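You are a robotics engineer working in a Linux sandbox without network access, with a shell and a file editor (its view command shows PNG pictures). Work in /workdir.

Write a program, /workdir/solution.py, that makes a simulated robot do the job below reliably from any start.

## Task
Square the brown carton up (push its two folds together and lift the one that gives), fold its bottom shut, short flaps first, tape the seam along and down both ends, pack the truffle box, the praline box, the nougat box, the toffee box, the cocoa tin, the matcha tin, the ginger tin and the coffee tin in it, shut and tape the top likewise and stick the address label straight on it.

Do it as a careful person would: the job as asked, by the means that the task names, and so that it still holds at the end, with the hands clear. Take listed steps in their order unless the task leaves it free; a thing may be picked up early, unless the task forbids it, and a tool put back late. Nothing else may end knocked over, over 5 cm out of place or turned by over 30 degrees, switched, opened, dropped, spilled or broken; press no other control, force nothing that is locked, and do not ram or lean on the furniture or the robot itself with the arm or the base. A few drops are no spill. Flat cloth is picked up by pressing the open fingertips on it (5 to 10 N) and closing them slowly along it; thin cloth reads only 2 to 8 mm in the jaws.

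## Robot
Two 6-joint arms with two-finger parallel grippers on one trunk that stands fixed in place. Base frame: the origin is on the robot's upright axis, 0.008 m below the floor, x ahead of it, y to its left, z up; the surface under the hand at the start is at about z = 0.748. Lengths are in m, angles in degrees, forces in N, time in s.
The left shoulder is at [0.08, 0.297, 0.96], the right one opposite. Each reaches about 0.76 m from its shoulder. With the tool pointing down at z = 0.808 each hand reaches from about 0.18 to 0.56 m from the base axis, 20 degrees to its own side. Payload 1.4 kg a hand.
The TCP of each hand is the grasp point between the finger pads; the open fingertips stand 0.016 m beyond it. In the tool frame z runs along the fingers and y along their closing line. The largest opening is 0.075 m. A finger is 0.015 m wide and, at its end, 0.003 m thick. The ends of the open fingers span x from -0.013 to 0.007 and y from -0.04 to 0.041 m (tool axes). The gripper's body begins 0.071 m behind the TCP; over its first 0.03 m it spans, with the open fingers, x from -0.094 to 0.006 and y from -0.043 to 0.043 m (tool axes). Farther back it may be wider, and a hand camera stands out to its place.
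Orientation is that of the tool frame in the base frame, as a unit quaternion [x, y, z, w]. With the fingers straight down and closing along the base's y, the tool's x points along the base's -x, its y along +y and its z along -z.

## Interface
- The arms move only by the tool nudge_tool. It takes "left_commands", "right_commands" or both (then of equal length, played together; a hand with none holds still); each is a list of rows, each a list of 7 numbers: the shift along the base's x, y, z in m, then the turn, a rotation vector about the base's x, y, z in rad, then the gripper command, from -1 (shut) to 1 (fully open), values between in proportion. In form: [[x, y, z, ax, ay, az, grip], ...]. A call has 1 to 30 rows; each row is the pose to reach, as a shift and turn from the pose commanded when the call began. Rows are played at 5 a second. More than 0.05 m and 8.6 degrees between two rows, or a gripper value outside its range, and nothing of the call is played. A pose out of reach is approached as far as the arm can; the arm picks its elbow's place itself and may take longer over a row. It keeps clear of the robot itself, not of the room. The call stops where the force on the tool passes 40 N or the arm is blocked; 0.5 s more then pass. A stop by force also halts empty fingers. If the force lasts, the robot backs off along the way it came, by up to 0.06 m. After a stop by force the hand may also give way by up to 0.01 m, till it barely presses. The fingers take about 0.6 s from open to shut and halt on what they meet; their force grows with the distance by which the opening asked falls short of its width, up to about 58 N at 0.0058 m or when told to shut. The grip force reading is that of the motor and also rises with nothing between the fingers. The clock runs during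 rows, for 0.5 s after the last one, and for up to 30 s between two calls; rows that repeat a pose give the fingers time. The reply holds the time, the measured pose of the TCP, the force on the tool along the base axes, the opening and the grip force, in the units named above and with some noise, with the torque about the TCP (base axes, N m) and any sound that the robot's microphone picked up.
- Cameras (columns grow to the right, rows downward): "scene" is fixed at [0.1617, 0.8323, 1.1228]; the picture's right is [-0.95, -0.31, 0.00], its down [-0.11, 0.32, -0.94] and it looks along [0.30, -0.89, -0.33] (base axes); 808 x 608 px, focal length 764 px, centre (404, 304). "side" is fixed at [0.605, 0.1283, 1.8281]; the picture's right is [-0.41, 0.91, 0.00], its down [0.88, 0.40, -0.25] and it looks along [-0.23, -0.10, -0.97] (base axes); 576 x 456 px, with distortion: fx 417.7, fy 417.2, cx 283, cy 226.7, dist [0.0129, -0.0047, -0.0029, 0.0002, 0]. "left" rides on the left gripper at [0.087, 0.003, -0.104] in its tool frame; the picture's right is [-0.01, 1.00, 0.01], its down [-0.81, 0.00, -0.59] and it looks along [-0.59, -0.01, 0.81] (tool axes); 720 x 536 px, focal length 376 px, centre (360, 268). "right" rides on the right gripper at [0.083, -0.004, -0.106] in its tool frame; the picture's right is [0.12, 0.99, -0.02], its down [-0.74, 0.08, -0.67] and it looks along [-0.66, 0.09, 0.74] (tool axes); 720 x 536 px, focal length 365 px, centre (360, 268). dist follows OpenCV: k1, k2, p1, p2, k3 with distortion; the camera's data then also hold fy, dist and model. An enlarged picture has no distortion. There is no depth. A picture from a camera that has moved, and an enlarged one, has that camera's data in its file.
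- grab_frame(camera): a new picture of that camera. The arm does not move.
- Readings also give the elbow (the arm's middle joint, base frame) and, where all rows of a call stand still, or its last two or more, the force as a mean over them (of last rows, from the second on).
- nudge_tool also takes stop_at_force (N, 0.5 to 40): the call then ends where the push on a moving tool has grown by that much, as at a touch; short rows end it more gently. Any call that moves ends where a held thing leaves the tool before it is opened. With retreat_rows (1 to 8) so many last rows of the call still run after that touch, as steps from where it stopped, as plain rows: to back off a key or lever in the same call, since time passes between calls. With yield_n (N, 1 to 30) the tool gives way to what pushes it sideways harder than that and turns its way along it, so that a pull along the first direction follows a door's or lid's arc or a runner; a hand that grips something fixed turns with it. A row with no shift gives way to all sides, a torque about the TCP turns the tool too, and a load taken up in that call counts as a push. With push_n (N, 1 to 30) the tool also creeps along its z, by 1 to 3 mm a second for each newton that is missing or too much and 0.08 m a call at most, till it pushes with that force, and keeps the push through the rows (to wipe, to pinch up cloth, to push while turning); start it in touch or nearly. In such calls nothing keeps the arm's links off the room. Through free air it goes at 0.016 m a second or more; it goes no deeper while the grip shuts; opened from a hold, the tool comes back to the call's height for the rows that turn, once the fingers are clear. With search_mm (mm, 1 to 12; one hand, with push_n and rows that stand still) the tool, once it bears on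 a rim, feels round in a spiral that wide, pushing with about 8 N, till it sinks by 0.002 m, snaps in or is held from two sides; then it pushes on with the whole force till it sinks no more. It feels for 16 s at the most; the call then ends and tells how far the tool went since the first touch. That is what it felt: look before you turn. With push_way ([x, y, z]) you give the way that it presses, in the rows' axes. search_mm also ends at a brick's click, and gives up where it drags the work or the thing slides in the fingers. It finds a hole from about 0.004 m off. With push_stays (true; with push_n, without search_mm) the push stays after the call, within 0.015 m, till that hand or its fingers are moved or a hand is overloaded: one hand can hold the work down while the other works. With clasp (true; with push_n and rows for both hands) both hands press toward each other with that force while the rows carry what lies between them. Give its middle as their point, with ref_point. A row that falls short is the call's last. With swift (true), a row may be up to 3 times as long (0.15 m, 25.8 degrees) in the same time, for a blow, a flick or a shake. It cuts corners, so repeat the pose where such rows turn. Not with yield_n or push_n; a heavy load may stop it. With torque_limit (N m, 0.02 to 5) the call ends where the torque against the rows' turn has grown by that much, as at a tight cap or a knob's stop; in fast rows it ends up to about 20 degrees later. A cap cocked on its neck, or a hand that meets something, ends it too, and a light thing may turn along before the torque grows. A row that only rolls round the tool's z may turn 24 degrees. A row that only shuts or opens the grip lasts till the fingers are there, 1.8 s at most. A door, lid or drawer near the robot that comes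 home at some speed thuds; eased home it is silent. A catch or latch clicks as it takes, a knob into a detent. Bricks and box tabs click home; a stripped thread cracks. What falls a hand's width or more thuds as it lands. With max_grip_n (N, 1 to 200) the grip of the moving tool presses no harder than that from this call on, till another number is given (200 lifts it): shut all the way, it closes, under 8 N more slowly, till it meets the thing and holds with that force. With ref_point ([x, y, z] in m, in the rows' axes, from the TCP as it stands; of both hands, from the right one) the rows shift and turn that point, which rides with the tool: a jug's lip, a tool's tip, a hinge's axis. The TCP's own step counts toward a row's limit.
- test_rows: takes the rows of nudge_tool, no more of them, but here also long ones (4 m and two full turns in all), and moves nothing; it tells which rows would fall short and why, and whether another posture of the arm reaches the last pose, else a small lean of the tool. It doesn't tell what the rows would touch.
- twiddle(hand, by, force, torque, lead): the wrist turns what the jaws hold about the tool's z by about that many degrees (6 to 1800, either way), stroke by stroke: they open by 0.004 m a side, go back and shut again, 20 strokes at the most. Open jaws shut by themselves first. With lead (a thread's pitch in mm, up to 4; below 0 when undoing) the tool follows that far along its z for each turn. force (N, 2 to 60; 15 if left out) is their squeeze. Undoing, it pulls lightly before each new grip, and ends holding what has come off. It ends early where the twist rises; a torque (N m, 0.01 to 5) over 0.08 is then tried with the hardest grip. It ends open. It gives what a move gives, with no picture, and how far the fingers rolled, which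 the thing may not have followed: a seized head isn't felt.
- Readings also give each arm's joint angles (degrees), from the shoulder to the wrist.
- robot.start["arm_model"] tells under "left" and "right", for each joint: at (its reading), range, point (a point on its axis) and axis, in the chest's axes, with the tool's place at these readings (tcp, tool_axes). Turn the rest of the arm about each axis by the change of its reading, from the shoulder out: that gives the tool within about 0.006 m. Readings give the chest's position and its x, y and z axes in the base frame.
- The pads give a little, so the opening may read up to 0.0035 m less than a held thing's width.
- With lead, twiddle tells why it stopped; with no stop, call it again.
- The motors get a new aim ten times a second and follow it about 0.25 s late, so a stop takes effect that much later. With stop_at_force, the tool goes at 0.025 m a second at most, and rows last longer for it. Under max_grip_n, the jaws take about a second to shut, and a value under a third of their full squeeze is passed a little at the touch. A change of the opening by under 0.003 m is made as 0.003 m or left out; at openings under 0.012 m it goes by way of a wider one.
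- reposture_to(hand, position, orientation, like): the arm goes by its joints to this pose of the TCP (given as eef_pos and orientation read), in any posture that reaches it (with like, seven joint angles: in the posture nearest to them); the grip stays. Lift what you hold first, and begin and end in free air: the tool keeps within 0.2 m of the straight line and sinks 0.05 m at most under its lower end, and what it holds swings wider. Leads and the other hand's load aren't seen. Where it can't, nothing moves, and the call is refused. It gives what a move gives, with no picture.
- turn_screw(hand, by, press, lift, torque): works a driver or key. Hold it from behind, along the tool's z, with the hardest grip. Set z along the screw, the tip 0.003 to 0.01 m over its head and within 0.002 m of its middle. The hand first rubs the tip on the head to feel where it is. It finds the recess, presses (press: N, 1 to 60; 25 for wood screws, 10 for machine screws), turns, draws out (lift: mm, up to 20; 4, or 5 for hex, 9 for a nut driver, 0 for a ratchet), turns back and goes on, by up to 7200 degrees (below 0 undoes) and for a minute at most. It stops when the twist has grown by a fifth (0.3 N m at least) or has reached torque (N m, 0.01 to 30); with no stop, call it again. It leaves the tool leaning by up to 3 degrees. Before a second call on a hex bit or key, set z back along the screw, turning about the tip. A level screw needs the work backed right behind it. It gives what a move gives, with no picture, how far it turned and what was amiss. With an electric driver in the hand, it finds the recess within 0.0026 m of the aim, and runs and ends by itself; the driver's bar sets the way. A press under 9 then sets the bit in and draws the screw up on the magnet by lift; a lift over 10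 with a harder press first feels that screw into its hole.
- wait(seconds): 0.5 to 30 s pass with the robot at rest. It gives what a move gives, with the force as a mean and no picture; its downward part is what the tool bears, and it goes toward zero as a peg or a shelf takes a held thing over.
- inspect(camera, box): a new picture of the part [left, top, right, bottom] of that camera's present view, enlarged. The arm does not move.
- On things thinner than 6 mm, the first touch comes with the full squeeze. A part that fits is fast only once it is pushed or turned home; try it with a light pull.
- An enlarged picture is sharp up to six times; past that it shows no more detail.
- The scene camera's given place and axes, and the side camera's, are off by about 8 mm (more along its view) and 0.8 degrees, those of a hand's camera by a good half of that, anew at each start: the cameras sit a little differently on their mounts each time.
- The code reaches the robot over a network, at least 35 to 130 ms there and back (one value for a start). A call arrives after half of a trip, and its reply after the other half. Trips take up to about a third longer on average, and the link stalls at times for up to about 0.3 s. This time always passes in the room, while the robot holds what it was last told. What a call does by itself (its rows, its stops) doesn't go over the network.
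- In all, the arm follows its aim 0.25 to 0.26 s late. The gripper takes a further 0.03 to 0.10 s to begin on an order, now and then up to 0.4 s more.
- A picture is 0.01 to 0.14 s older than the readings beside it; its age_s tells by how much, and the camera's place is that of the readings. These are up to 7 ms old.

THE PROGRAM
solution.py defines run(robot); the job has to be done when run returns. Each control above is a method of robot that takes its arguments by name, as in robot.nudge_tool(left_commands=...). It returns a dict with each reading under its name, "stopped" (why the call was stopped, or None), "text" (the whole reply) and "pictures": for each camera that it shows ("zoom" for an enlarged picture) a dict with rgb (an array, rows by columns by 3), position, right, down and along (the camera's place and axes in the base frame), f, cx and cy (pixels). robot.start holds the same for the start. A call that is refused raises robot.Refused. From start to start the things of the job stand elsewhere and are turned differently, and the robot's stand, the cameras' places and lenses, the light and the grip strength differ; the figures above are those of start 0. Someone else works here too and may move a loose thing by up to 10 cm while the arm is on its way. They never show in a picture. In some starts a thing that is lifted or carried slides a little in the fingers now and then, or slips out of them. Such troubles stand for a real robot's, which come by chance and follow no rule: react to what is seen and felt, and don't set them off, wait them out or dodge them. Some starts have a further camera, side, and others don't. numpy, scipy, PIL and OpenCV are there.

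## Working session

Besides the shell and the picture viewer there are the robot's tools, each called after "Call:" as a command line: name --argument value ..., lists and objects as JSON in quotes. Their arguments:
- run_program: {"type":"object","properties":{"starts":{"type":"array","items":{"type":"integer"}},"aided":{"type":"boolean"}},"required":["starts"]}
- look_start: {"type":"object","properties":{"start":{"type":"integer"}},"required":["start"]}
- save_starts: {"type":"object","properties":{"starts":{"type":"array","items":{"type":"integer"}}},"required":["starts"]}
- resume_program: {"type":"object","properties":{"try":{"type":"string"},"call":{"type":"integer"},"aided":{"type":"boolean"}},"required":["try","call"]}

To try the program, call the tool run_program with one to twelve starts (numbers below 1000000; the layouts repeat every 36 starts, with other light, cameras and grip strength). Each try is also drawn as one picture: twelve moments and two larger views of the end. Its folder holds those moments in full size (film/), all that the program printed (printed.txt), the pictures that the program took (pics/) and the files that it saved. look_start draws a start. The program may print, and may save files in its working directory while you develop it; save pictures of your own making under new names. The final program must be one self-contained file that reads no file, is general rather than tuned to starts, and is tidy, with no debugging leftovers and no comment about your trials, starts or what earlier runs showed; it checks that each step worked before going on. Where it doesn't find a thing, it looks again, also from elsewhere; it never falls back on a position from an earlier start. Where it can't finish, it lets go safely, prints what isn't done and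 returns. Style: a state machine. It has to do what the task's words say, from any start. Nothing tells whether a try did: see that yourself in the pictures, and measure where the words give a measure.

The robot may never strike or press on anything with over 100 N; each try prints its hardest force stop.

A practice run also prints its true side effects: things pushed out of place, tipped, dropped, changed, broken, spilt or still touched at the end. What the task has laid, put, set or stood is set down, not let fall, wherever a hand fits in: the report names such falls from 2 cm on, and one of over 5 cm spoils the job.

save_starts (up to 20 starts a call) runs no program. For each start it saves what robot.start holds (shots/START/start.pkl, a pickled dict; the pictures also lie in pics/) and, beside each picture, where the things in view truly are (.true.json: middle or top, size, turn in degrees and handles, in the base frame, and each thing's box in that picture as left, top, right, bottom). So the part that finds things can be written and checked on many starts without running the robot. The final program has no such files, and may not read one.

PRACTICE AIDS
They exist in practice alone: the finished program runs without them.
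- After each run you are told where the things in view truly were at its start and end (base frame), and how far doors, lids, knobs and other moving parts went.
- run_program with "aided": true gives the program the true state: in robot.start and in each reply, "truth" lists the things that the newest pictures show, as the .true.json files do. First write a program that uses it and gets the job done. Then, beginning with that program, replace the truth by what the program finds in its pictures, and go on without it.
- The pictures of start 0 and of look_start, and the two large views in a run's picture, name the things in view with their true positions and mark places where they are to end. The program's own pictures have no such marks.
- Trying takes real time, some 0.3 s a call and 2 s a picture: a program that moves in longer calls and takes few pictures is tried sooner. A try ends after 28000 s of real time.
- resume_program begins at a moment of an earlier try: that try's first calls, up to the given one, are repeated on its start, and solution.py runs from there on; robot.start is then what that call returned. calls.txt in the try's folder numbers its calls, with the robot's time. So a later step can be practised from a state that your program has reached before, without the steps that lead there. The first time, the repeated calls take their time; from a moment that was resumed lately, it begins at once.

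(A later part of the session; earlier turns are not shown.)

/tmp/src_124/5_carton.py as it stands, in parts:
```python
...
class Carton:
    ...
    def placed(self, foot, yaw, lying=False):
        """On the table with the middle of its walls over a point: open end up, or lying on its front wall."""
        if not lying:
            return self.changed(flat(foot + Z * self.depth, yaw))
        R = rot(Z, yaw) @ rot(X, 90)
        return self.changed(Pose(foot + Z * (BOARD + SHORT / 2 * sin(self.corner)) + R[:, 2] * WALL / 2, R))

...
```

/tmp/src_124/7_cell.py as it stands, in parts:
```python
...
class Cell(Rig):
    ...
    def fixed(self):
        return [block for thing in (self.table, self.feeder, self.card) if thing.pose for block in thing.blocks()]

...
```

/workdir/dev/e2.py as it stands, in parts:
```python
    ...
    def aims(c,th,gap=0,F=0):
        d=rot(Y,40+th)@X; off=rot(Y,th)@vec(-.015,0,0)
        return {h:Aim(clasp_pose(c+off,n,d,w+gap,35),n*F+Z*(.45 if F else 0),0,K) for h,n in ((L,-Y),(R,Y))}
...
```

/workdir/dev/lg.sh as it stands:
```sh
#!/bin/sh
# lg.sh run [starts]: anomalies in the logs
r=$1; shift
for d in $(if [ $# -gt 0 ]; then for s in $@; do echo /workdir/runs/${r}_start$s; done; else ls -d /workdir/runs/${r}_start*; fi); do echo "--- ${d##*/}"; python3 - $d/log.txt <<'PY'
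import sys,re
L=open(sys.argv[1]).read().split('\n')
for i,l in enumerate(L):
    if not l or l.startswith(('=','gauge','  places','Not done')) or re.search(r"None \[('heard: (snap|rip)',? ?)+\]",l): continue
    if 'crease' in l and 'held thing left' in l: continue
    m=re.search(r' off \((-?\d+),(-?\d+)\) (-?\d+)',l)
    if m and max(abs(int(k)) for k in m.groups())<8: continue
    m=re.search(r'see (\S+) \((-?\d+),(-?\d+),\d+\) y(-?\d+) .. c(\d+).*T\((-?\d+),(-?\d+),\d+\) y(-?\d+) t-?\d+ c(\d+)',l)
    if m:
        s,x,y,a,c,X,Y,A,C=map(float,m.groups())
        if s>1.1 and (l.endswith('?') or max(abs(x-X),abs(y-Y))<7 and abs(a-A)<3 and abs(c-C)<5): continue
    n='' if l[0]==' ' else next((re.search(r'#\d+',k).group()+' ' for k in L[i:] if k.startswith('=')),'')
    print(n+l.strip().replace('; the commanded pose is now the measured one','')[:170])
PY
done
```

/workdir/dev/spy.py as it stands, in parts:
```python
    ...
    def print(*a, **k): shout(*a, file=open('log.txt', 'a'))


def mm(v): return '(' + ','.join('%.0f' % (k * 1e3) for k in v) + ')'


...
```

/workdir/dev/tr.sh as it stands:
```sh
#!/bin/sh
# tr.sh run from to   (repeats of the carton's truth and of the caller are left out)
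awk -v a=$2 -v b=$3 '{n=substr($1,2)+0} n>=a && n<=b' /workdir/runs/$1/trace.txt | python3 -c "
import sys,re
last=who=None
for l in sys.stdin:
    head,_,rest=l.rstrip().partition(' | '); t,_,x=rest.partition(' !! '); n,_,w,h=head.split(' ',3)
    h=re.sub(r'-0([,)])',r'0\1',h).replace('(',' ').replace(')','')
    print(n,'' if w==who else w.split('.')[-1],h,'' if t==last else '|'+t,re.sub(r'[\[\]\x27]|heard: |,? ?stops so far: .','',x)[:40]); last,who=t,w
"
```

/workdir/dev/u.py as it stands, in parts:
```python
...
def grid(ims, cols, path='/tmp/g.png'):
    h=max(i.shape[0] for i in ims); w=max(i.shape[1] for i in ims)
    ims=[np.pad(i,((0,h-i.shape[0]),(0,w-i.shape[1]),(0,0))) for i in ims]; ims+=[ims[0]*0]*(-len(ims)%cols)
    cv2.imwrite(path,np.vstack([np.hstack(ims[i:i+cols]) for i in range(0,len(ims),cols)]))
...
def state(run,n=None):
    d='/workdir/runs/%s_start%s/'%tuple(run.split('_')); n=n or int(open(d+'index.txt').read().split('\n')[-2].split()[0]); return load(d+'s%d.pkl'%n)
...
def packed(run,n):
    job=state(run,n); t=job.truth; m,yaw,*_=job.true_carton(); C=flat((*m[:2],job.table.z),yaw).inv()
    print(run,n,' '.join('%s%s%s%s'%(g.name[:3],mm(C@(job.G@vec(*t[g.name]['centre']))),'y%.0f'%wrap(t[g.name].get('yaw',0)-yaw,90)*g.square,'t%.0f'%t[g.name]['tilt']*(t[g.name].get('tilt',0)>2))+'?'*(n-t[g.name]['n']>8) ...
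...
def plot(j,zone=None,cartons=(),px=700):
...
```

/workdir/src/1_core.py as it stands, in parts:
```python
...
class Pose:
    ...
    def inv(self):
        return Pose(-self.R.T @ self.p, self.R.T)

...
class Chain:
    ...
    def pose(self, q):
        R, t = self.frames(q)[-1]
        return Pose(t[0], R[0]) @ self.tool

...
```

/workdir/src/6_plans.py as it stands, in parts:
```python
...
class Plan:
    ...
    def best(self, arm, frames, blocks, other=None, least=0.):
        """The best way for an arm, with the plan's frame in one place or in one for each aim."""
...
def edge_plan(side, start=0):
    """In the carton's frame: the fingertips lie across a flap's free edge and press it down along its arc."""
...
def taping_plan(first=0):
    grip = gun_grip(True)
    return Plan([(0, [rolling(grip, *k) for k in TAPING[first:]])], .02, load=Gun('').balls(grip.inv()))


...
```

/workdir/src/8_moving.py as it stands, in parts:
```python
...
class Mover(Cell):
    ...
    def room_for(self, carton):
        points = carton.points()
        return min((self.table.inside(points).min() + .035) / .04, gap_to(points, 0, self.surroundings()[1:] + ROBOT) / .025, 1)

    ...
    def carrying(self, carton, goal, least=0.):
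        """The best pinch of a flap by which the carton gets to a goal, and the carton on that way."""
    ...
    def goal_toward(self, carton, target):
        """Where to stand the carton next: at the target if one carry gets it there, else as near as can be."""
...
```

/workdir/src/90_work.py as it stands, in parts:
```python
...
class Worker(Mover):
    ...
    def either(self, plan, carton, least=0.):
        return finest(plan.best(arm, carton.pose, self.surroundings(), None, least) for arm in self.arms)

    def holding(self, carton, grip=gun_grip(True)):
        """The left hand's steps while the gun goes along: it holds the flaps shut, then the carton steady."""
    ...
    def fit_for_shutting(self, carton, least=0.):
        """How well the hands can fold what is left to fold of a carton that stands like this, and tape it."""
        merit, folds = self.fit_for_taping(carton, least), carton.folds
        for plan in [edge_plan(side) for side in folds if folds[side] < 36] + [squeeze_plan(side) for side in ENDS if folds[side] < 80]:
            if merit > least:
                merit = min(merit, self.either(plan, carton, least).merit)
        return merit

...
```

Call:
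run_program --starts '[23,59,418,432,441]' --aided true

```text
start 23: the program ran to its end; ended at 564 s after 286 calls; force stops 0; side effects: none; picture: runs/132_start23/film.png
truly, at the start (base frame, m): brown carton middle [0.325, -0.17, 0.741], turned -127.0 degrees; truffle box middle [0.712, 0.026, 0.757], turned 81.0 degrees; brown carton inside top [0.289, -0.143, 0.823], turned -127.0 degrees; praline box middle [0.51, -0.202, 0.757], turned 93.0 degrees; nougat box middle [0.625, 0.035, 0.757], turned 25.0 degrees; toffee box middle [0.46, 0.103, 0.757], turned -140.0 degrees; cocoa tin middle [0.524, 0.174, 0.758], turned -158.0 degrees; matcha tin middle [0.589, -0.178, 0.758], turned -147.0 degrees; ginger tin middle [0.507, -0.068, 0.758], turned 133.0 degrees; coffee tin middle [0.421, 0.164, 0.758], turned -91.0 degrees; address label middle [0.033, -0.586, 0.814], turned -128.0 degrees; brown carton back top flap middle [0.303, -0.352, 0.75], turned to 0.0 degrees (shut 90.0, open 0.0); brown carton back wall middle [0.23, -0.298, 0.75], turned to 178.0 degrees (shut 90.0, open 0.0); brown carton front top flap middle [0.399, -0.224, 0.741], turned to 0.0 degrees (shut 90.0, open 0.0); brown carton left top flap middle [0.416, -0.193, 0.748], turned to 0.0 degrees (shut 90.0, open 0.0); brown carton back bottom flap middle [0.157, -0.244, 0.75], turned to 0.0 degrees (shut 90.0, open 0.0)
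truly, at the end (base frame, m): brown carton middle [0.325, -0.17, 0.741], turned -127.0 degrees; truffle box middle [0.712, 0.026, 0.757], turned 81.0 degrees; brown carton inside top [0.289, -0.143, 0.823], turned -127.0 degrees; praline box middle [0.638, 0.106, 0.757], turned 70.0 degrees; nougat box middle [0.453, 0.24, 0.757], turned 20.0 degrees; toffee box middle [0.571, 0.258, 0.757], turned -80.0 degrees; cocoa tin middle [0.526, 0.211, 0.758], turned -174.0 degrees; matcha tin middle [0.589, -0.178, 0.758], turned -147.0 degrees; ginger tin middle [0.655, 0.185, 0.758], turned 115.0 degrees; coffee tin middle [0.497, 0.265, 0.758], turned -98.0 degrees; address label middle [0.033, -0.586, 0.814], turned -128.0 degrees; brown carton left top flap middle [0.416, -0.193, 0.748], turned to 0.0 degrees (shut 90.0, open 0.0); brown carton left wall middle [0.346, -0.141, 0.748], turned to 2.0 degrees (shut 90.0, open 0.0); brown carton front top flap middle [0.399, -0.224, 0.741], turned to 0.0 degrees (shut 90.0, open 0.0); brown carton back top flap middle [0.303, -0.352, 0.75], turned to 0.0 degrees (shut 90.0, open 0.0); red tape gun middle [0.115, -0.47, 0.768], turned -23.0 degrees
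truly, parts that move: brown carton back top flap turns from 90 (shut) to 0 (open) degrees: 0 at the start, 0 to 0 on the way, 0 at the end; brown carton back wall turns from 90 (shut) to 0 (open) degrees: 178 at the start, 178 to 178 on the way, 178 at the end; brown carton front top flap turns from 90 (shut) to 0 (open) degrees: 0 at the start, 0 to 0 on the way, 0 at the end; brown carton left top flap turns from 90 (shut) to 0 (open) degrees: 0 at the start, 0 to 0 on the way, 0 at the end; brown carton back bottom flap turns from 90 (shut) to 0 (open) degrees: 0 at the start, 0 to 0 on the way, 0 at the end; brown carton left wall turns from 90 (shut) to 0 (open) degrees: 2 at the start, 2 to 2 on the way, 2 at the end; brown carton left bottom flap turns from 90 (shut) to 0 (open) degrees: 0 at the start, 0 to 0 on the way, 0 at the end; brown carton front bottom flap turns from 90 (shut) to 0 (open) degrees: 0 at the start, 0 to 0 on the way, 0 at the end
done 0 {('prepare', 0, 0): 5} 286

start 59: the program ran to its end; ended at 1625 s after 938 calls; force stops 0; side effects: none; picture: runs/132_start59/film.png
truly, at the start (base frame, m): brown carton middle [0.325, -0.17, 0.741], turned -127.0 degrees; truffle box middle [0.712, 0.026, 0.757], turned 81.0 degrees; brown carton inside top [0.289, -0.143, 0.823], turned -127.0 degrees; praline box middle [0.51, -0.202, 0.757], turned 93.0 degrees; nougat box middle [0.625, 0.035, 0.757], turned 25.0 degrees; toffee box middle [0.46, 0.103, 0.757], turned -140.0 degrees; cocoa tin middle [0.524, 0.174, 0.758], turned -158.0 degrees; matcha tin middle [0.589, -0.178, 0.758], turned -147.0 degrees; ginger tin middle [0.507, -0.068, 0.758], turned 133.0 degrees; coffee tin middle [0.421, 0.164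, 0.758], turned -91.0 degrees; address label middle [0.033, -0.586, 0.814], turned -128.0 degrees; brown carton front top flap middle [0.399, -0.224, 0.741], turned to 0.0 degrees (shut 90.0, open 0.0); brown carton back top flap middle [0.303, -0.352, 0.75], turned to 0.0 degrees (shut 90.0, open 0.0); brown carton left top flap middle [0.416, -0.193, 0.748], turned to 0.0 degrees (shut 90.0, open 0.0); brown carton back wall middle [0.23, -0.298, 0.75], turned to 178.0 degrees (shut 90.0, open 0.0); brown carton left wall middle [0.346, -0.141, 0.748], turned to 2.0 degrees (shut 90.0, open 0.0)
truly, at the end (base frame, m): brown carton middle [0.405, -0.046, 0.792], turned -120.0 degrees; truffle box middle [0.273, 0.003, 0.763], turned -119.0 degrees; brown carton inside top [0.334, -0.006, 0.747], turned -120.0 degrees; praline box middle [0.37, -0.054, 0.763], turned -30.0 degrees; nougat box middle [0.395, -0.009, 0.764], turned 62.0 degrees; toffee box middle [0.304, 0.055, 0.764], turned -32.0 degrees; cocoa tin middle [0.322, -0.026, 0.764], turned 85.0 degrees; matcha tin middle [0.566, 0.071, 0.758], turned -25.0 degrees; ginger tin middle [0.369, -0.027, 0.8], turned 91.0 degrees; coffee tin middle [0.353, 0.025, 0.765], turned -26.0 degrees; address label middle [0.033, -0.586, 0.814], turned -128.0 degrees; brown carton right top flap middle [0.275, -0.11, 0.879], turned to 0.2 degrees (shut 90.0, open 0.0); brown carton left top flap middle [0.39, 0.093, 0.879], turned to -0.7 degrees (shut 90.0, open 0.0); brown carton back top flap middle [0.26, 0.029, 0.883], turned to 1.2 degrees (shut 90.0, open 0.0); brown carton front top flap middle [0.405, -0.046, 0.883], turned to 0.8 degrees (shut 90.0, open 0.0); brown carton right wall middle [0.274, -0.11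, 0.792], turned to 87.6 degrees (shut 90.0, open 0.0)
truly, parts that move: brown carton front top flap turns from 90 (shut) to 0 (open) degrees: 0 at the start, -12.1 to 1 on the way, 0.8 at the end; brown carton back top flap turns from 90 (shut) to 0 (open) degrees: 0 at the start, 0 to 1.4 on the way, 1.2 at the end; brown carton left top flap turns from 90 (shut) to 0 (open) degrees: 0 at the start, -0.7 to 0 on the way, -0.7 at the end; brown carton back wall turns from 90 (shut) to 0 (open) degrees: 178 at the start, 86.6 to 178 on the way, 92.4 at the end; brown carton left wall turns from 90 (shut) to 0 (open) degrees: 2 at the start, 2 to 126.3 on the way, 87.6 at the end; brown carton left bottom flap turns from 90 (shut) to 0 (open) degrees: 0 at the start, 0 to 158 on the way, 89.9 at the end; brown carton front bottom flap turns from 90 (shut) to 0 (open) degrees: 0 at the start, -0.3 to 90.3 on the way, 90.2 at the end; brown carton back bottom flap turns from 90 (shut) to 0 (open) degrees: 0 at the start, -14.1 to 90.4 on the way, 90.2 at the end
done 3 {('gather', 3, 0): 1, ('set_up', 3, 0): 1, ('pack', 3, 7): 1, ('take_stock', 3, 7): 5} 938

start 418: the program ran to its end; ended at 1694 s after 1007 calls; force stops 0; side effects: none; picture: runs/132_start418/film.png
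truly, at the start (base frame, m): brown carton middle [0.444, 0.029, 0.749], turned -96.0 degrees; truffle box middle [0.593, 0.365, 0.765], turned 72.0 degrees; brown carton inside top [0.4, 0.033, 0.831], turned -96.0 degrees; praline box middle [0.275, -0.038, 0.765], turned 7.0 degrees; nougat box middle [0.495, 0.199, 0.765], turned -179.0 degrees; toffee box middle [0.492, 0.289, 0.765], turned 3.0 degrees; cocoa tin middle [0.431, 0.405, 0.766], turned 40.0 degrees; matcha tin middle [0.685, 0.186, 0.766], turned 53.0 degrees; ginger tin middle [0.373, 0.221, 0.766], turned 0.0 degrees; coffee tin middle [0.575, 0.184, 0.766], turned 120.0 degrees; address label middle [0.385, -0.539, 0.822], turned -60.0 degrees; brown carton back bottom flap middle [0.338, -0.121, 0.758], turned to 0.0 degrees (shut 90.0, open 0.0); brown carton front bottom flap middle [0.354, 0.038, 0.749], turned to 0.0 degrees (shut 90.0, open 0.0); brown carton right bottom flap middle [0.339, -0.157, 0.752], turned to -0.0 degrees (shut 90.0, open 0.0); brown carton left bottom flap middle [0.361, 0.072, 0.756], turned to 0.0 degrees (shut 90.0, open 0.0); brown carton back wall middle [0.429, -0.13, 0.758], turned to 178.0 degrees (shut 90.0, open 0.0)
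truly, at the end (base frame, m): brown carton middle [0.435, -0.187, 0.799], turned 134.0 degrees; truffle box middle [0.549, -0.107, 0.771], turned -44.0 degrees; brown carton inside top [0.494, -0.13, 0.755], turned 134.0 degrees; praline box middle [0.434, -0.148, 0.771], turned 134.0 degrees; nougat box middle [0.513, -0.072, 0.771], turned -134.0 degrees; toffee box middle [0.468, -0.185, 0.771], turned -46.0 degrees; cocoa tin middle [0.522, -0.102, 0.807], turned -25.0 degrees; matcha tin middle [0.466, -0.161, 0.807], turned 133.0 degrees; ginger tin middle [0.51, -0.145, 0.771], turned -52.0 degrees; coffee tin middle [0.476, -0.109, 0.771], turned -106.0 degrees; address label middle [0.463, -0.161, 0.852], turned 44.0 degrees; label feeder middle [0.414, -0.523, 0.785], turned -60.0 degrees; red tape gun middle [0.522, -0.339, 0.776], turned 9.0 degrees; brown carton front top flap middle [0.464, -0.158, 0.85], turned to 90.2 degrees (shut 90.0, open 0.0); brown carton left top flap middle [0.543, -0.184, 0.845], turned to 91.5 degrees (shut 90.0, open 0.0); brown carton left wall middle [0.572, -0.212, 0.799], turned to 87.6 degrees (shut 90.0, open 0.0)
truly, parts that move: brown carton back bottom flap turns from 90 (shut) to 0 (open) degrees: 0 at the start, -14.6 to 90.3 on the way, 90 at the end; brown carton front bottom flap turns from 90 (shut) to 0 (open) degrees: 0 at the start, 0 to 90.4 on the way, 90 at the end; brown carton right bottom flap turns from 90 (shut) to 0 (open) degrees: -0 at the start, -0 to 153.1 on the way, 89.7 at the end; brown carton left bottom flap turns from 90 (shut) to 0 (open) degrees: 0 at the start, -0.5 to 162.2 on the way, 89.7 at the end; brown carton back wall turns from 90 (shut) to 0 (open) degrees: 178 at the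 start, 86 to 178 on the way, 92.4 at the end; brown carton right wall turns from 90 (shut) to 0 (open) degrees: 2 at the start, 2 to 129 on the way, 87.6 at the end; brown carton left wall turns from 90 (shut) to 0 (open) degrees: 2 at the start, 2 to 134.5 on the way, 87.6 at the end; brown carton left top flap turns from 90 (shut) to 0 (open) degrees: 0 at the start, -1.8 to 161.3 on the way, 91.5 at the end
done 7 {('prepare', 0, 0): 1} 1007

start 432: the program ran to its end; ended at 2806 s after 1508 calls; force stops 0; side effects: none; picture: runs/132_start432/film.png
truly, at the start (base frame, m): brown carton middle [0.387, 0.045, 0.749], turned -89.0 degrees; truffle box middle [0.423, 0.256, 0.766], turned -152.0 degrees; brown carton inside top [0.343, 0.044, 0.831], turned -89.0 degrees; praline box middle [0.329, 0.382, 0.766], turned 79.0 degrees; nougat box middle [0.602, 0.26, 0.766], turned 83.0 degrees; toffee box middle [0.51, 0.197, 0.766], turned -107.0 degrees; cocoa tin middle [0.322, 0.272, 0.766], turned 84.0 degrees; matcha tin middle [0.476, 0.336, 0.766], turned -6.0 degrees; ginger tin middle [0.392, 0.38, 0.766], turned 173.0 degrees; coffee tin middle [0.311, 0.206, 0.766], turned 79.0 degrees; address label middle [0.366, -0.559, 0.823], turned -68.0 degrees; brown carton front bottom flap middle [0.296, 0.043, 0.749], turned to 0.0 degrees (shut 90.0, open 0.0); brown carton left bottom flap middle [0.299, 0.078, 0.756], turned to 0.0 degrees (shut 90.0, open 0.0); brown carton back bottom flap middle [0.3, -0.117, 0.759], turned to 0.0 degrees (shut 90.0, open 0.0); brown carton left wall middle [0.387, 0.08, 0.756], turned to 2.0 degrees (shut 90.0, open 0.0); brown carton back wall middle [0.391, -0.115, 0.759], turned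 to 178.0 degrees (shut 90.0, open 0.0)
truly, at the end (base frame, m): brown carton middle [0.52, -0.094, 0.8], turned -49.0 degrees; truffle box middle [0.521, -0.133, 0.772], turned 131.0 degrees; brown carton inside top [0.458, -0.148, 0.756], turned -49.0 degrees; praline box middle [0.401, -0.168, 0.772], turned -138.0 degrees; nougat box middle [0.434, -0.206, 0.772], turned -48.0 degrees; toffee box middle [0.487, -0.095, 0.771], turned 42.0 degrees; cocoa tin middle [0.443, -0.129, 0.772], turned -142.0 degrees; matcha tin middle [0.486, -0.12, 0.808], turned -134.0 degrees; ginger tin middle [0.476, -0.165, 0.772], turned 129.0 degrees; coffee tin middle [0.431, -0.176, 0.808], turned 129.0 degrees; address label middle [0.366, -0.559, 0.823], turned -68.0 degrees; brown carton back top flap middle [0.401, -0.207, 0.892], turned to -0.0 degrees (shut 90.0, open 0.0); brown carton left top flap middle [0.383, -0.062, 0.888], turned to -0.7 degrees (shut 90.0, open 0.0); brown carton right top flap middle [0.512, -0.211, 0.863], turned to 67.3 degrees (shut 90.0, open 0.0); brown carton back wall middle [0.401, -0.207, 0.8], turned to 92.4 degrees (shut 90.0, open 0.0); brown carton front top flap middle [0.519, -0.094, 0.891], turned to 0.9 degrees (shut 90.0, open 0.0)
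truly, parts that move: brown carton front bottom flap turns from 90 (shut) to 0 (open) degrees: 0 at the start, -0.8 to 90.4 on the way, 90 at the end; brown carton left bottom flap turns from 90 (shut) to 0 (open) degrees: 0 at the start, -0.4 to 161.5 on the way, 89.9 at the end; brown carton back bottom flap turns from 90 (shut) to 0 (open) degrees: 0 at the start, -15.6 to 90.4 on the way, 90 at the end; brown carton left wall turns from 90 (shut) to 0 (open) degrees: 2 at the start, 2 to 135 on the way, 87.6 at the end; brown carton back wall turns from 90 (shut) to 0 (open) degrees: 178 at the start, 85.3 to 178 on the way, 92.4 at the end; brown carton back top flap turns from 90 (shut) to 0 (open) degrees: 0 at the start, -8.8 to 1.7 on the way, -0 at the end; brown carton right wall turns from 90 (shut) to 0 (open) degrees: 2 at the start, 2 to 129.3 on the way, 87.6 at the end; brown carton right bottom flap turns from 90 (shut) to 0 (open) degrees: -0 at the start, -0.2 to 159.4 on the way, 89.9 at the end
done 4 {('tape', 2, 0): 1, ('pack', 3, 1): 1, ('fold', 4, 8): 5} 1508

start 441: the program ran to its end; ended at 1851 s after 1067 calls; force stops 0; side effects: none; picture: runs/132_start441/film.png
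truly, at the start (base frame, m): brown carton middle [0.42, -0.068, 0.752], turned -89.0 degrees; truffle box middle [0.556, 0.215, 0.768], turned -83.0 degrees; brown carton inside top [0.375, -0.069, 0.833], turned -89.0 degrees; praline box middle [0.283, 0.191, 0.768], turned -64.0 degrees; nougat box middle [0.386, 0.247, 0.768], turned -11.0 degrees; toffee box middle [0.472, 0.273, 0.768], turned -108.0 degrees; cocoa tin middle [0.586, 0.105, 0.768], turned -70.0 degrees; matcha tin middle [0.595, -0.035, 0.768], turned 12.0 degrees; ginger tin middle [0.509, 0.153, 0.768], turned -55.0 degrees; coffee tin middle [0.303, 0.121, 0.768], turned 131.0 degrees; address label middle [0.215, -0.587, 0.825], turned -122.0 degrees; brown carton left bottom flap middle [0.332, -0.035, 0.758], turned to 0.0 degrees (shut 90.0, open 0.0); brown carton front bottom flap middle [0.329, -0.071, 0.752], turned to 0.0 degrees (shut 90.0, open 0.0); brown carton back bottom flap middle [0.333, -0.23, 0.761], turned to 0.0 degrees (shut 90.0, open 0.0); brown carton left wall middle [0.419, -0.033, 0.758], turned to 2.0 degrees (shut 90.0, open 0.0); brown carton right bottom flap middle [0.337, -0.265, 0.754], turned to -0.0 degrees (shut 90.0, open 0.0)
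truly, at the end (base frame, m): brown carton middle [0.327, -0.072, 0.802], turned 104.0 degrees; truffle box middle [0.359, -0.087, 0.774], turned -165.0 degrees; brown carton inside top [0.406, -0.052, 0.758], turned 104.0 degrees; praline box middle [0.454, -0.012, 0.773], turned 106.0 degrees; nougat box middle [0.345, -0.04, 0.774], turned 105.0 degrees; toffee box middle [0.467, -0.061, 0.774], turned -165.0 degrees; cocoa tin middle [0.415, -0.07, 0.774], turned 151.0 degrees; matcha tin middle [0.401, -0.023, 0.774], turned 117.0 degrees; ginger tin middle [0.444, -0.04, 0.81], turned -143.0 degrees; coffee tin middle [0.365, -0.059, 0.81], turned -141.0 degrees; address label middle [0.363, -0.058, 0.855], turned 13.0 degrees; red tape gun middle [0.346, -0.427, 0.779], turned -36.0 degrees; label feeder middle [0.243, -0.604, 0.787], turned -122.0 degrees; brown carton left wall middle [0.434, -0.162, 0.802], turned to 87.6 degrees (shut 90.0, open 0.0); brown carton left top flap middle [0.423, -0.124, 0.841], turned to 100.7 degrees (shut 90.0, open 0.0); brown carton front top flap middle [0.367, -0.062, 0.853], turned to 90.4 degrees (shut 90.0, open 0.0)
truly, parts that move: brown carton left bottom flap turns from 90 (shut) to 0 (open) degrees: 0 at the start, 0 to 155.9 on the way, 89.7 at the end; brown carton front bottom flap turns from 90 (shut) to 0 (open) degrees: 0 at the start, -0.2 to 90.3 on the way, 90 at the end; brown carton back bottom flap turns from 90 (shut) to 0 (open) degrees: 0 at the start, -17.1 to 90.3 on the way, 90 at the end; brown carton left wall turns from 90 (shut) to 0 (open) degrees: 2 at the start, 2 to 126.1 on the way, 87.6 at the end; brown carton right bottom flap turns from 90 (shut) to 0 (open) degrees: -0 at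 the start, -0.3 to 156.8 on the way, 89.7 at the end; brown carton back wall turns from 90 (shut) to 0 (open) degrees: 178 at the start, 85.1 to 178 on the way, 92.4 at the end; brown carton right wall turns from 90 (shut) to 0 (open) degrees: 2 at the start, 2 to 135 on the way, 87.6 at the end; brown carton right top flap turns from 90 (shut) to 0 (open) degrees: -0 at the start, -0 to 167.5 on the way, 96.5 at the end
done 7 {('gather', 3, 0): 1, ('pack', 3, 3): 1} 1067
```

```bash
cd /workdir; dev/lg.sh 132 | grep -v "bare 0\|slip (\|held thing left" | cut -c1-210 | head -90
```

```text
--- 132_start23
not found label feeder
not found tape gun
#43 truffle box off (-1,-6) -13
not found label feeder
not found label feeder
not found tape gun
not found tape gun
not found tape gun
not found tape gun
#82 toffee box off (1,-10) -1
#98 ginger tin off (-5,-10) 0
#114 nougat box off (-14,-14) -3
#114 prepare: the nougat box has shifted
#122 see 1.07 (272,-228,7) y-126 LY c3 f-0/-0/-1/0 | T(266,-238,7) y-126 t0 c2 f-0/0/0/0
not found tape gun
#138 MOVED nougat box by (16,6,-1)
#138 nougat box off (2,-8) -1
#138 MOVED toffee box by (8,21,-1)
#138 toffee box off (13,9) -1
#138 MOVED coffee tin by (9,17,-0)
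#138 coffee tin off (12,12) 0
#141 nougat box off (-9,-14) -4
#149 prepare: something lies where the nougat box is to go
#164 see 1.10 (269,-234,6) y-126 LY c2 f0/1/-3/1 | T(266,-238,7) y-126 t0 c2 f-0/0/0/0?
#174 MOVED nougat box by (8,-12,-0)
#174 nougat box off (-1,-11) -1
#174 MOVED coffee tin by (13,-2,-0)
#174 coffee tin off (9,12) 0
#203 prepare: something lies where the praline box is to go
#217 see 1.09 (267,-235,7) y-126 LY c3 f0/2/-2/1 | T(266,-238,7) y-126 t0 c2 f-0/0/0/0?
#227 MOVED ginger tin by (58,55,-0)
#230 praline box off (-7,4) -8
#230 prepare: the praline box has shifted
#237 see 1.08 (269,-232,7) y-126 LY c3 f0/4/-2/2 | T(266,-238,7) y-126 t0 c2 f-0/0/0/0
#246 MOVED praline box by (13,0,0)
#246 MOVED cocoa tin by (-3,-10,-0)
#246 cocoa tin off (0,-13) 0
#264 cocoa tin off (2,-8) 0
#286 prepare: the truffle box was not where it had been
--- 132_start418
#51 prepare: the praline box slipped from the jaws
#563 truffle box off (9,2) -1
#992 see 1.07 (497,-128,53) y-43 UP c90 f90/90/91/89 | T(494,-129,53) y-46 t90 c88 f92/91/90/90?
The carton is packed, taped and labelled.
--- 132_start432
#341 tape: the tape gun slipped from the jaws
#437 nougat box off (8,-2) -0
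#544 pack: the praline box slipped from the jaws
#1480 see 1.09 (464,-155,54) y-47 UP c90 f67/-1/-1/2 | T(461,-152,52) y-49 t90 c88 f67/-1/-0/1
#1480 fold: there is no headway
#1487 see 1.08 (463,-155,54) y-49 UP c90 f69/0/-0/1 | T(461,-152,52) y-49 t90 c88 f67/-1/-0/1?
#1487 fold: there is no headway
#1494 see 1.08 (458,-153,54) y-47 UP c90 f69/2/-0/0 | T(461,-152,52) y-49 t90 c88 f67/-1/-0/1?
#1494 fold: there is no headway
#1501 see 1.08 (457,-152,54) y-48 UP c90 f69/3/1/-0 | T(461,-152,52) y-49 t90 c88 f67/-1/-0/1?
#1501 fold: there is no headway
#1508 see 1.07 (457,-151,54) y-48 UP c90 f69/3/1/0 | T(461,-152,52) y-49 t90 c88 f67/-1/-0/1?
#1508 fold: there is no headway
--- 132_start441
not found label feeder
not found label feeder
not found label feeder
not found label feeder
not found label feeder
not found label feeder
not found label feeder
not found label feeder
not found label feeder
#69 matcha tin off (11,-10) 0
#366 cocoa tin off (13,-5) 0
#366 gather: the cocoa tin has shifted
#383 MOVED cocoa tin by (-11,4,-1)
#383 MOVED ginger tin by (1,11,-0)
#383 MOVED coffee tin by (-1,10,0)
#387 cocoa tin off (11,-7) 0
#550 truffle box off (8,-1) -0
#570 pack: something lies where the truffle box is to go
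#692 ginger tin off (11,-6) 0
#797 see 1.08 (499,-124,53) y-42 UP c90 f71/-0/-0/1 | T(495,-123,52) y-41 t90 c88 f67/-0/-1/1?
#821 see 1.09 (497,-124,54) y-42 UP c90 f71/65/-1/1 | T(495,-123,52) y-41 t90 c88 f67/71/-1/0?
#857 see 1.08 (497,-122,54) y-43 UP c90 f93/93/-1/1 | T(495,-121,52) y-43 t90 c88 f101/97/-1/0?
The carton is packed, taped and labelled.
--- 132_start59
not found label feeder
not found tape gun
#88 ginger tin off (2,-8) 0
#102 nougat box off (-4,-10) -4
#118 praline box off (-1,-8) -0
#132 truffle box off (1,-9) -1
```

```bash
cd /workdir && dev/lg.sh 132 59 | grep -v "bare 0\|slip (\|held thing left\| off (" | cut -c1-210 | tail -22; grep -n "stand -> fold" runs/132_start432/log.txt; awk '/stand -> fold/{n++} n==2' runs/132_start432/log.txt | head -24 | cut -c1-200; sed -n '/    def keep_down/,/    # taping/p' src/90_work.py; sed -n '/^def edge_plan/,/^def shutting_plan/p' src/6_plans.py
```

```text
--- 132_start59
not found label feeder
not found tape gun
#256 see 1.08 (423,-123,131) y-47 UP c67 f0/1/1/-2 | T(421,-125,132) y-45 t90 c67 f0/0/0/-1?
#320 see 1.08 (437,-138,131) y-43 UP c87 f63/67/2/-3 | T(434,-137,132) y-43 t90 c88 f59/66/-0/-2?
#515 gather: the left hand does not reach [0.671 0.029 0.765]
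#566 see 1.10 (432,-127,130) y-74 UP c88 f90/90/91/91 | T(430,-126,133) y-74 t90 c88 f95/91/90/90?
#606 see 0.96 (322,-8,54) y-119 UP c90 f1/0/3/-0 | T(452,-77,94) y-119 t90 c88 f90/90/1/90?
#606 set_up: the carton is not to be made out
#621 see 0.99 (321,-8,54) y-119 UP c90 f1/-0/3/-1 | T(452,-77,94) y-119 t90 c88 f90/90/1/90?
#863 pack: the left hand does not reach [0.556 0.06  0.833]
#878 see 0.91 (320,-9,54) y-119 UP c90 f3/-1/3/-1 | T(320,-11,53) y-119 t90 c88 f0/-1/1/1?
#878 take_stock: the carton is not to be made out
#893 see 0.91 (320,-8,54) y-119 UP c90 f2/-1/3/-0 | T(320,-11,53) y-119 t90 c88 f0/-1/1/1?
#893 take_stock: the carton is not to be made out
#908 see 0.91 (320,-8,54) y-119 UP c90 f2/-0/3/-1 | T(320,-11,53) y-119 t90 c88 f0/-1/1/1?
#908 take_stock: the carton is not to be made out
#923 see 0.91 (320,-7,54) y-119 UP c90 f2/-0/3/-0 | T(320,-11,53) y-119 t90 c88 f0/-1/1/1?
#923 take_stock: the carton is not to be made out
#938 see 0.90 (320,-7,54) y-119 UP c90 f2/-0/3/-1 | T(320,-11,53) y-119 t90 c88 f0/-1/1/1?
#938 take_stock: the carton is not to be made out
18:= stand -> fold #178 338s cpu55
132:= stand -> fold #1053 1924s cpu232
= stand -> fold #1053 1924s cpu232
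  #1067 see 1.13 (446,-143,54) y-48 UP c90 f4/-0/0/4 | T(444,-138,52) y-48 t90 c88 f-0/-1/0/1?
= fold -> fold #1067 1953s cpu238
  #1081 see 1.12 (446,-142,54) y-48 UP c90 f4/-0/0/4 | T(443,-138,52) y-48 t90 c88 f-0/-1/0/1?
= fold -> fold #1081 1981s cpu245
  #1097 see 1.12 (445,-143,54) y-48 UP c90 f4/-0/1/5 | T(443,-138,52) y-48 t90 c88 f-0/-1/0/1?
= fold -> fold #1097 2012s cpu251
  #1112 see 1.13 (446,-142,54) y-48 UP c90 f4/-1/1/4 | T(443,-138,52) y-48 t90 c88 f-0/-1/1/1?
= fold -> fold #1112 2041s cpu257
  #1126 see 1.13 (446,-142,54) y-48 UP c90 f4/-1/1/4 | T(444,-138,52) y-48 t90 c88 f-0/-1/1/1?
= fold -> fold #1126 2070s cpu263
  #1140 see 1.12 (446,-142,54) y-48 UP c90 f4/-0/0/4 | T(444,-138,52) y-48 t90 c88 f-0/-1/0/1?
= fold -> fold #1140 2098s cpu269
  #1154 see 1.12 (446,-142,54) y-48 UP c90 f4/-0/1/4 | T(444,-138,52) y-48 t90 c88 f-0/-1/0/1?
= fold -> fold #1154 2126s cpu275
  #1170 see 1.12 (446,-142,54) y-48 UP c90 f4/-0/0/4 | T(444,-138,52) y-48 t90 c88 f-0/-1/1/1?
= fold -> fold #1170 2156s cpu281
  #1186 see 1.12 (446,-142,54) y-48 UP c90 f4/-1/0/4 | T(444,-138,52) y-48 t90 c88 f-0/-1/0/1?
= fold -> fold #1186 2186s cpu288
  #1200 see 1.12 (446,-142,54) y-48 UP c90 f4/-1/0/4 | T(444,-138,52) y-48 t90 c88 f-0/-1/0/1?
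= fold -> fold #1200 2214s cpu294
  #1214 see 1.12 (446,-142,54) y-48 UP c90 f4/-1/0/4 | T(444,-138,52) y-48 t90 c88 f-0/-1/0/1?
= fold -> fold #1214 2243s cpu300
  #1227 see 1.12 (446,-141,54) y-48 UP c90 f4/-0/0/4 | T(444,-138,52) y-48 t90 c88 f-0/-1/0/1?
    def keep_down(self, end, side):
        """One hand keeps a short flap down. Returns the other hand's step that bends a long flap over it."""
        carton, arm, blocks = self.carton, getattr(self, end), self.surroundings()
        plans = {arm: keeping_plan(end, side), self.other(arm): edge_plan(side, round(carton.folds[side]))}

        def beginning_with(first):
            step, second = plans[first].best(first, carton.pose, blocks), self.other(first)
            swept = Step(1, first, step.aims[:7], hand_balls(Arm.FULL)).swept if step.aims else None
            return {first: step, second: plans[second].best(second, carton.pose, blocks, swept)}

        steps = max(map(beginning_with, self.arms), key=lambda steps: min(step.merit for step in steps.values()))
        check(min(step.merit for step in steps.values()) > 0, f'the hands cannot keep the {end} flap down')
        self.approach(steps[arm], opening=0)
        self.go({arm: steps[arm].aims[1]}, speed=.04, hold=1)
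        check(norm(arm.lag()) < .018, f'the hand does not get down to the {end} flap')
        self.settle(arm, tolerance=.003, tries=2)
        arm.busy = True
        return steps[self.other(arm)]

    def bend(self, side, proud=None):
        """Press a flap down by its free edge, over a short one that may stand proud."""
        carton = self.carton
        step = self.keep_down(proud, side) if proud else self.either(edge_plan(side, round(carton.folds[side])), carton)
        check(step.merit > 0, f'the hands cannot get at the {side} flap')
        arm, other, outward = step.arm, self.other(step.arm), carton.hinge(side)[0].R[:, 0]
        self.approach(step, opening=0)
        thought, seen = (state.flap(side, state.folds[side]) @ (Z * FLAP) for state in (carton, self.confirm_carton(arm)))
        for beside, deepest in ((0, .0085), (-.004, .01), (.004, .012)):
            above, first, *way = (aim + outward * (np.clip((seen - thought) @ outward, -.008, .008) + beside) for aim in step.aims)
            self.go({arm: above}, speed=.03, hold=1)
            self.settle(arm, tries=2)
            self.go({arm: first.exerting(-Z * 2)}, speed=.03, hold=1)
            if arm.lag()[2] < deepest:
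                break
        else:
            raise Trouble(f'the fingertips miss the {side} flap')
        self.carton, self.likely = carton.changed(**{side: 65 if side in ENDS else 45}), [carton]
        for i, aim in enumerate(way):
            lag = arm.lag()
            if not (-.018 if i < len(way) - 3 else -.03) < lag[2] < .026:
                self.carton, self.likely = carton.changed(**{side: 33}), [carton, self.carton]
                break
            if other.busy and i == len(way) - 4:
                self.stand_back(other)
            lag[2] *= i > 2
            arm.urge(.8 * lag)
            self.go({arm: aim}, speed=.05, hold=1)
        arm.relax()
        other.busy = False
        self.go({arm: [arm.aim.exerting(), arm.aim.exerting() + Z * (above.pose.p[2] - arm.aim.pose.p[2])]}, speed=.045)

    def stand_back(self, arm):
        """Take one hand away while the other stays at its work."""
        other = self.other(arm)
        self.back_off({arm: Z * .025})
        arm.busy, other.busy = False, True
        self.move(arm, raised(arm, arm.side * 35))
        other.busy = False

    def crease(self, side, opening):
        """Squeeze a short flap against its wall, so that it stays down. Returns how far the jaws closed."""
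        step = self.either(squeeze_plan(side), self.carton)
        check(step.merit > 0, f'the hands cannot get at the {side} flap')
        arm, aims = step.arm, step.aims
        self.approach(step, opening=Arm.FULL)
        self.confirm_carton()
        self.go({arm: aims[1:3]}, speed=.05, hold=1)
        check(norm(arm.lag()) < .02, f'the jaws do not get over the {side} wall')
        for width in (.05, .03, opening, opening):
            self.go({arm: aims[3].exerting(opening=width)}, hold=3, max_grip_n=200)
        reached = arm.width
        self.go({arm: [aim.exerting(opening=Arm.FULL) for aim in aims[2::-1]]}, speed=.035)
        self.carton = self.carton.changed(**{side: 93 if reached < PROUD else 78})
        return reached

    # taping
def edge_plan(side, start=0):
    """In the carton's frame: the fingertips lie across a flap's free edge and press it down along its arc."""
    carton = Carton(folds=dict.fromkeys(ENDS, 95 * (side in SIDES)) | {'front': 45 * (side == 'back')})
    hinge, half = carton.hinge(side)
    force, lowest = (9, -.045) if side in ENDS else (13, .003)
    arc = [(rot(Y, -a) @ vec(BOARD * min(.5 + a / 60, 1), 0, FLAP) + X * .008 * ((a - start) / (52 - start)) ** 2,
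            np.interp(a, (25, 52), (force, 4))) for a in [start] + [a for a in (6, 13, 22, 32, 42, 52) if a > start + 4]]
    points = [(arc[0][0] + Z * .014, 0), *arc, *((vec(-.056, 0, z), 4) for z in np.linspace(.03, lowest, 5 if side in ENDS else 3))]
    ways = ((abs(lean) / 300 + abs(off) * 2 + abs(skew) / 120,
             [Aim(tip_at(p + vec(.0035 * (turn < 0), off, 0), rot(Z, skew) @ rot(X, lean) @ frame(-Z, turn * X)), -Z * f).within(hinge)
              for p, f in points])
            for turn, lean, skew, off in product((1, -1)[:1 + (side in SIDES)], range(-40, 41, 10), range(-30, 31, 15), np.linspace(-.5, .5, 5) * half))
    return Plan(ways, 0, carton.blocks([side]))


@cache
def keeping_plan(end, side):
    """In the carton's frame: the fingertips come between the long flaps and keep a short one down while one of those closes."""
    carton = Carton(folds=dict.fromkeys(ENDS, 90))
    sweep = [Block(carton.flap(side, fold) @ Pose(Z * FLAP / 2), (BOARD, LONG / 2, FLAP / 2)) for fold in (20, 40)]
    sign, ways = vec(1 if end == 'right' else -1, 1 if side == 'front' else -1, 1), []
    for R, x, y in product(ATTITUDES, (.047, .065, .08), (0, .025, .045)):
        aim = touch(sign * (x, y, -.004), R, -Z, 1)
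        ways.append((.3 * (1 + R[2, 2]), [aim.exerting() + (Z * .03 - R[:, 2] * (.02, 0, .02)), aim]))
    return Plan(ways, 0, carton.blocks(ENDS) + sweep)


@cache
def squeeze_plan(side):
    """In the carton's frame: the open jaws come down astride an end wall and its bent flap, and close on both."""
    carton = Carton(folds=dict.fromkeys(ENDS, 70))
    points = ((-.012, .05, 0), (-.012, 0, 3), (-.012, -.03, 3), (-.003, -.03, 0))

    def way(turn, lean, tilt, off):
        R = rot(X, lean) @ rot(Y, tilt) @ frame(-Z, turn * Y)
        return [Aim(tip_at(vec(x, off, z), R), -Z * f).within(carton.hinge(side)[0]) for x, z, f in points]

    return Plan(((abs(k[1]) / 200 + abs(k[2]) / 70 + abs(k[3]) * 2, way(*k)) for k in product(
        (1, -1), range(-40, 41, 10), (-10, 0, 10), (-.04, -.02, 0, .02, .04))), Arm.FULL, carton.blocks([side]))


@cache
def shutting_plan():
```

```bash
cd /workdir && dev/tr.sh 132_start432 1053 1082 | cut -c1-170; awk '/stand -> fold/{n++} n==2' runs/132_start432/log.txt | sed -n 50,62p | cut -c1-150; dev/q <<'E'
from u import *
packed('132_432',1053)
j=state('132_432',1067); c=j.carton
st=j.either(edge_plan('right',round(c.folds['right'])),c); print(st.merit,st.arm.name,np.round(c.pose.R.T@st.aims[0].pose.R,2),[mm(c.pose.inv()@(a.pose@a.at)) for a in st.aims])
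print(sorted(f for f in os.listdir('/workdir/runs/132_start432/v') if 1066<int(f[:-5])<1082))
E
```

```text
#1054 travel r 378,-191,193 e 1,-1,-2 F -3,-3,-1 w44 |T(443,-139,52) y-48 t90 c88 f-0/-1/0/1? 
#1055 settle r 377,-191,194 e -1,-1,-1 F -1,-2,-1 w44  
#1059 pinch r 386,-197,147 e 1,1,2 F 0,0,0 w44  
#1060 jaws r 385,-198,145 e 0,0,0 F -1,0,1 w2 |T(444,-138,52) y-48 t90 c88 f-0/-1/1/1? 
#1061 carry_toward r 384,-197,145 e 1,1,0 F -2,-2,1 w2 |T(444,-138,52) y-48 t90 c88 f-0/-1/0/1? 
#1062 unpinch r 384,-197,145 e 1,0,0 F -1,-1,0 w35  
#1063 back_off r 378,-193,199 e -1,0,-5 F 0,0,-2 w35  
#1064 travel l 373,75,249 e -1,5,2 F -2,0,-1 w75 r 348,-233,265 e 1,1,-4 F 4,-1,3 w74  
#1068 travel r 380,-190,194 e 2,0,-1 F 1,0,0 w44  
#1069 settle r 378,-190,194 e -1,0,-1 F -1,-1,0 w44  
#1073 pinch r 385,-196,147 e -1,2,2 F -1,1,0 w44  
#1074 jaws r 384,-197,147 e -2,1,1 F -1,-1,0 w2 |T(443,-138,52) y-48 t90 c88 f-0/-1/0/1? 
#1075 carry_toward r 384,-197,147 e 1,1,2 F 0,-1,0 w2  
#1076 unpinch r 383,-197,145 e 0,1,0 F -1,-1,0 w35  
#1077 back_off r 378,-193,200 e -1,0,-4 F -1,-1,-1 w35  
#1078 travel l 373,75,249 e -1,5,2 F -2,0,0 w75 r 348,-235,264 e 1,0,-6 F 0,0,-2 w74  
#1082 travel r 380,-189,193 e 1,1,-2 F 0,1,0 w44  
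  #1411 see 1.12 (445,-140,54) y-47 UP c90 f3/0/0/5 | T(444,-136,52) y-47 t90 c88 f-0/-1/0/1?
= fold -> fold #1411 2629s cpu384
  #1426 see 1.12 (445,-140,54) y-47 UP c90 f3/0/0/4 | T(444,-137,52) y-47 t90 c88 f-0/-1/0/1?
= fold -> fold #1426 2653s cpu390
  #1440 see 1.12 (446,-140,54) y-47 UP c90 f3/-0/0/4 | T(444,-137,52) y-47 t90 c88 f-0/-1/0/1?
= fold -> fold #1440 2681s cpu396
  #1456 see 1.11 (446,-144,54) y-49 UP c90 f5/-1/-0/4 | T(444,-140,52) y-50 t90 c88 f-0/-1/-0/1?
= fold -> fold #1456 2711s cpu402
  #1480 see 1.09 (464,-155,54) y-47 UP c90 f67/-1/-1/2 | T(461,-152,52) y-49 t90 c88 f67/-1/-0/1
= fold -> fold #1480 2751s cpu409
fold: there is no headway
= fold -> draw_back #1480 2751s cpu409
= draw_back -> take_stock #1483 2764s cpu409
132_432 1053 tru(27,57,24)y-1t7 pra(-26,-56,24)y-0t7 nou(24,-57,23)y-0t5 tof(-25,56,23)y-0t6 coc(-29,1,24)t7 mat(-6,38,60) gin(21,2,24)t6 cof(-0,-39,60)
0.8046883973302127 right [[ 0.97 -0.25  0.04]
 [-0.26 -0.95  0.17]
 [ 0.   -0.17 -0.98]] ['(111,20,90)', '(111,20,76)', '(100,20,75)', '(89,20,72)', '(78,20,66)', '(69,20,58)', '(62,20,49)', '(59,20,27)', '(59,20,8)', '(59,20,-11)', '(59,20,-30)', '(59,20,-48)']
['1067s.pkl', '1070l.pkl', '1071r.pkl', '1072s.pkl', '1079l.pkl', '1080r.pkl', '1081s.pkl']
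```

```bash
cd /workdir && grep places runs/132_start432/log.txt; dev/q <<'E'
from u import *
j=state('132_432',1067); c=j.carton; p=j.place
print(mm(p.foot),p.pose.yaw,j.fit_for_shutting(p),mm(c.foot),c.pose.yaw,j.fit_for_shutting(c), j.room_for(p), j.room_for(c))
print(taping_plan().best(j.right,c.pose,j.fixed()).merit,[s.merit for s in j.holding(c)])
g=j.goal_toward(c,p); print(mm(g.foot),g.pose.yaw, j.carrying(c,c.placed(p.foot,p.pose.yaw))[0].merit)
print([ '%d:%.2f'%(y,j.fit_for_shutting(c.placed(c.foot,y))) for y in range(-56,-36,2)])
grid([plot(j,None,j.places,600)],1)
E
grep -n "^= \(pack -> stand\|stand\)" runs/132_start432/log.txt | tail -12; grep " see " runs/132_start432/log.txt | awk -F'#' '{split($2,a," "); if (a[1]>850 && a[1]<1060) print}' | cut -c1-120
```

```text
  places ['(415,-130)-46', '(415,50)-120', '(445,-145)-50']
  places ['(415,-130)-46', '(415,50)-120', '(445,-145)-50']
(445,-145,748) -50.0 0.3393466251978174 (446,-143,748) -47.92695952553214 -1.0 0.36285051139681257 0.31585611920169787
-1.0 [0.9048374180359595, 0.6234576201020867]
(445,-145,748) -50.0 0.5445835426567547
['-56:-1.00', '-54:-1.00', '-52:-1.00', '-50:0.31', '-48:-1.00', '-46:-1.00', '-44:-1.00', '-42:-1.00', '-40:-1.00', '-38:-1.00']
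111:= stand -> stand #904 1633s cpu173
113:= stand -> stand #918 1662s cpu179
115:= stand -> stand #935 1693s cpu182
117:= stand -> stand #950 1720s cpu188
119:= stand -> stand #963 1747s cpu194
121:= stand -> stand #979 1778s cpu201
123:= stand -> stand #995 1809s cpu207
125:= stand -> stand #1009 1837s cpu213
127:= stand -> stand #1023 1865s cpu219
129:= stand -> stand #1037 1894s cpu226
131:= stand -> stand #1053 1924s cpu232
132:= stand -> fold #1053 1924s cpu232
  #858 see 1.12 (447,-142,54) y-48 UP c90 f4/-1/-0/4 | T(445,-138,52) y-48 t90 c88 f-0/-1/0/1?
  #874 see 1.12 (446,-143,54) y-48 UP c90 f4/-1/0/4 | T(445,-138,52) y-48 t90 c88 f-0/-1/0/1?
  #890 see 1.12 (446,-143,54) y-48 UP c90 f4/-0/-0/4 | T(445,-138,52) y-48 t90 c88 f-0/-1/0/1?
  #904 see 1.12 (446,-142,54) y-48 UP c90 f4/-0/-0/4 | T(445,-138,52) y-48 t90 c88 f-0/-1/0/1?
  #918 see 1.12 (447,-142,54) y-48 UP c90 f4/-0/-0/4 | T(445,-138,52) y-48 t90 c88 f-0/-1/0/1?
  #935 see 1.13 (446,-143,54) y-48 UP c90 f4/-1/-0/4 | T(444,-139,52) y-49 t90 c88 f-0/-1/-0/1?
  #950 see 1.13 (446,-143,54) y-48 UP c90 f4/-1/-0/4 | T(444,-139,52) y-48 t90 c88 f-0/-1/0/1?
  #963 see 1.12 (446,-143,54) y-48 UP c90 f4/-0/-0/4 | T(444,-139,52) y-48 t90 c88 f-0/-1/-0/1?
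  #979 see 1.13 (446,-143,54) y-48 UP c90 f4/-1/0/4 | T(444,-139,52) y-48 t90 c88 f-0/-1/0/1?
  #995 see 1.13 (446,-143,54) y-48 UP c90 f4/-1/-0/4 | T(444,-139,52) y-48 t90 c88 f-0/-1/0/1?
  #1009 see 1.13 (446,-143,54) y-48 UP c90 f4/-1/0/4 | T(444,-138,52) y-48 t90 c88 f-0/-1/0/1?
  #1023 see 1.13 (446,-143,54) y-48 UP c90 f4/-1/0/4 | T(444,-138,52) y-48 t90 c88 f-0/-1/0/1?
  #1037 see 1.13 (446,-143,54) y-48 UP c90 f4/-0/0/4 | T(444,-139,52) y-48 t90 c88 f-0/-1/0/1?
  #1053 see 1.12 (445,-143,54) y-48 UP c90 f4/-1/0/5 | T(443,-139,52) y-48 t90 c88 f-0/-1/0/1?
```

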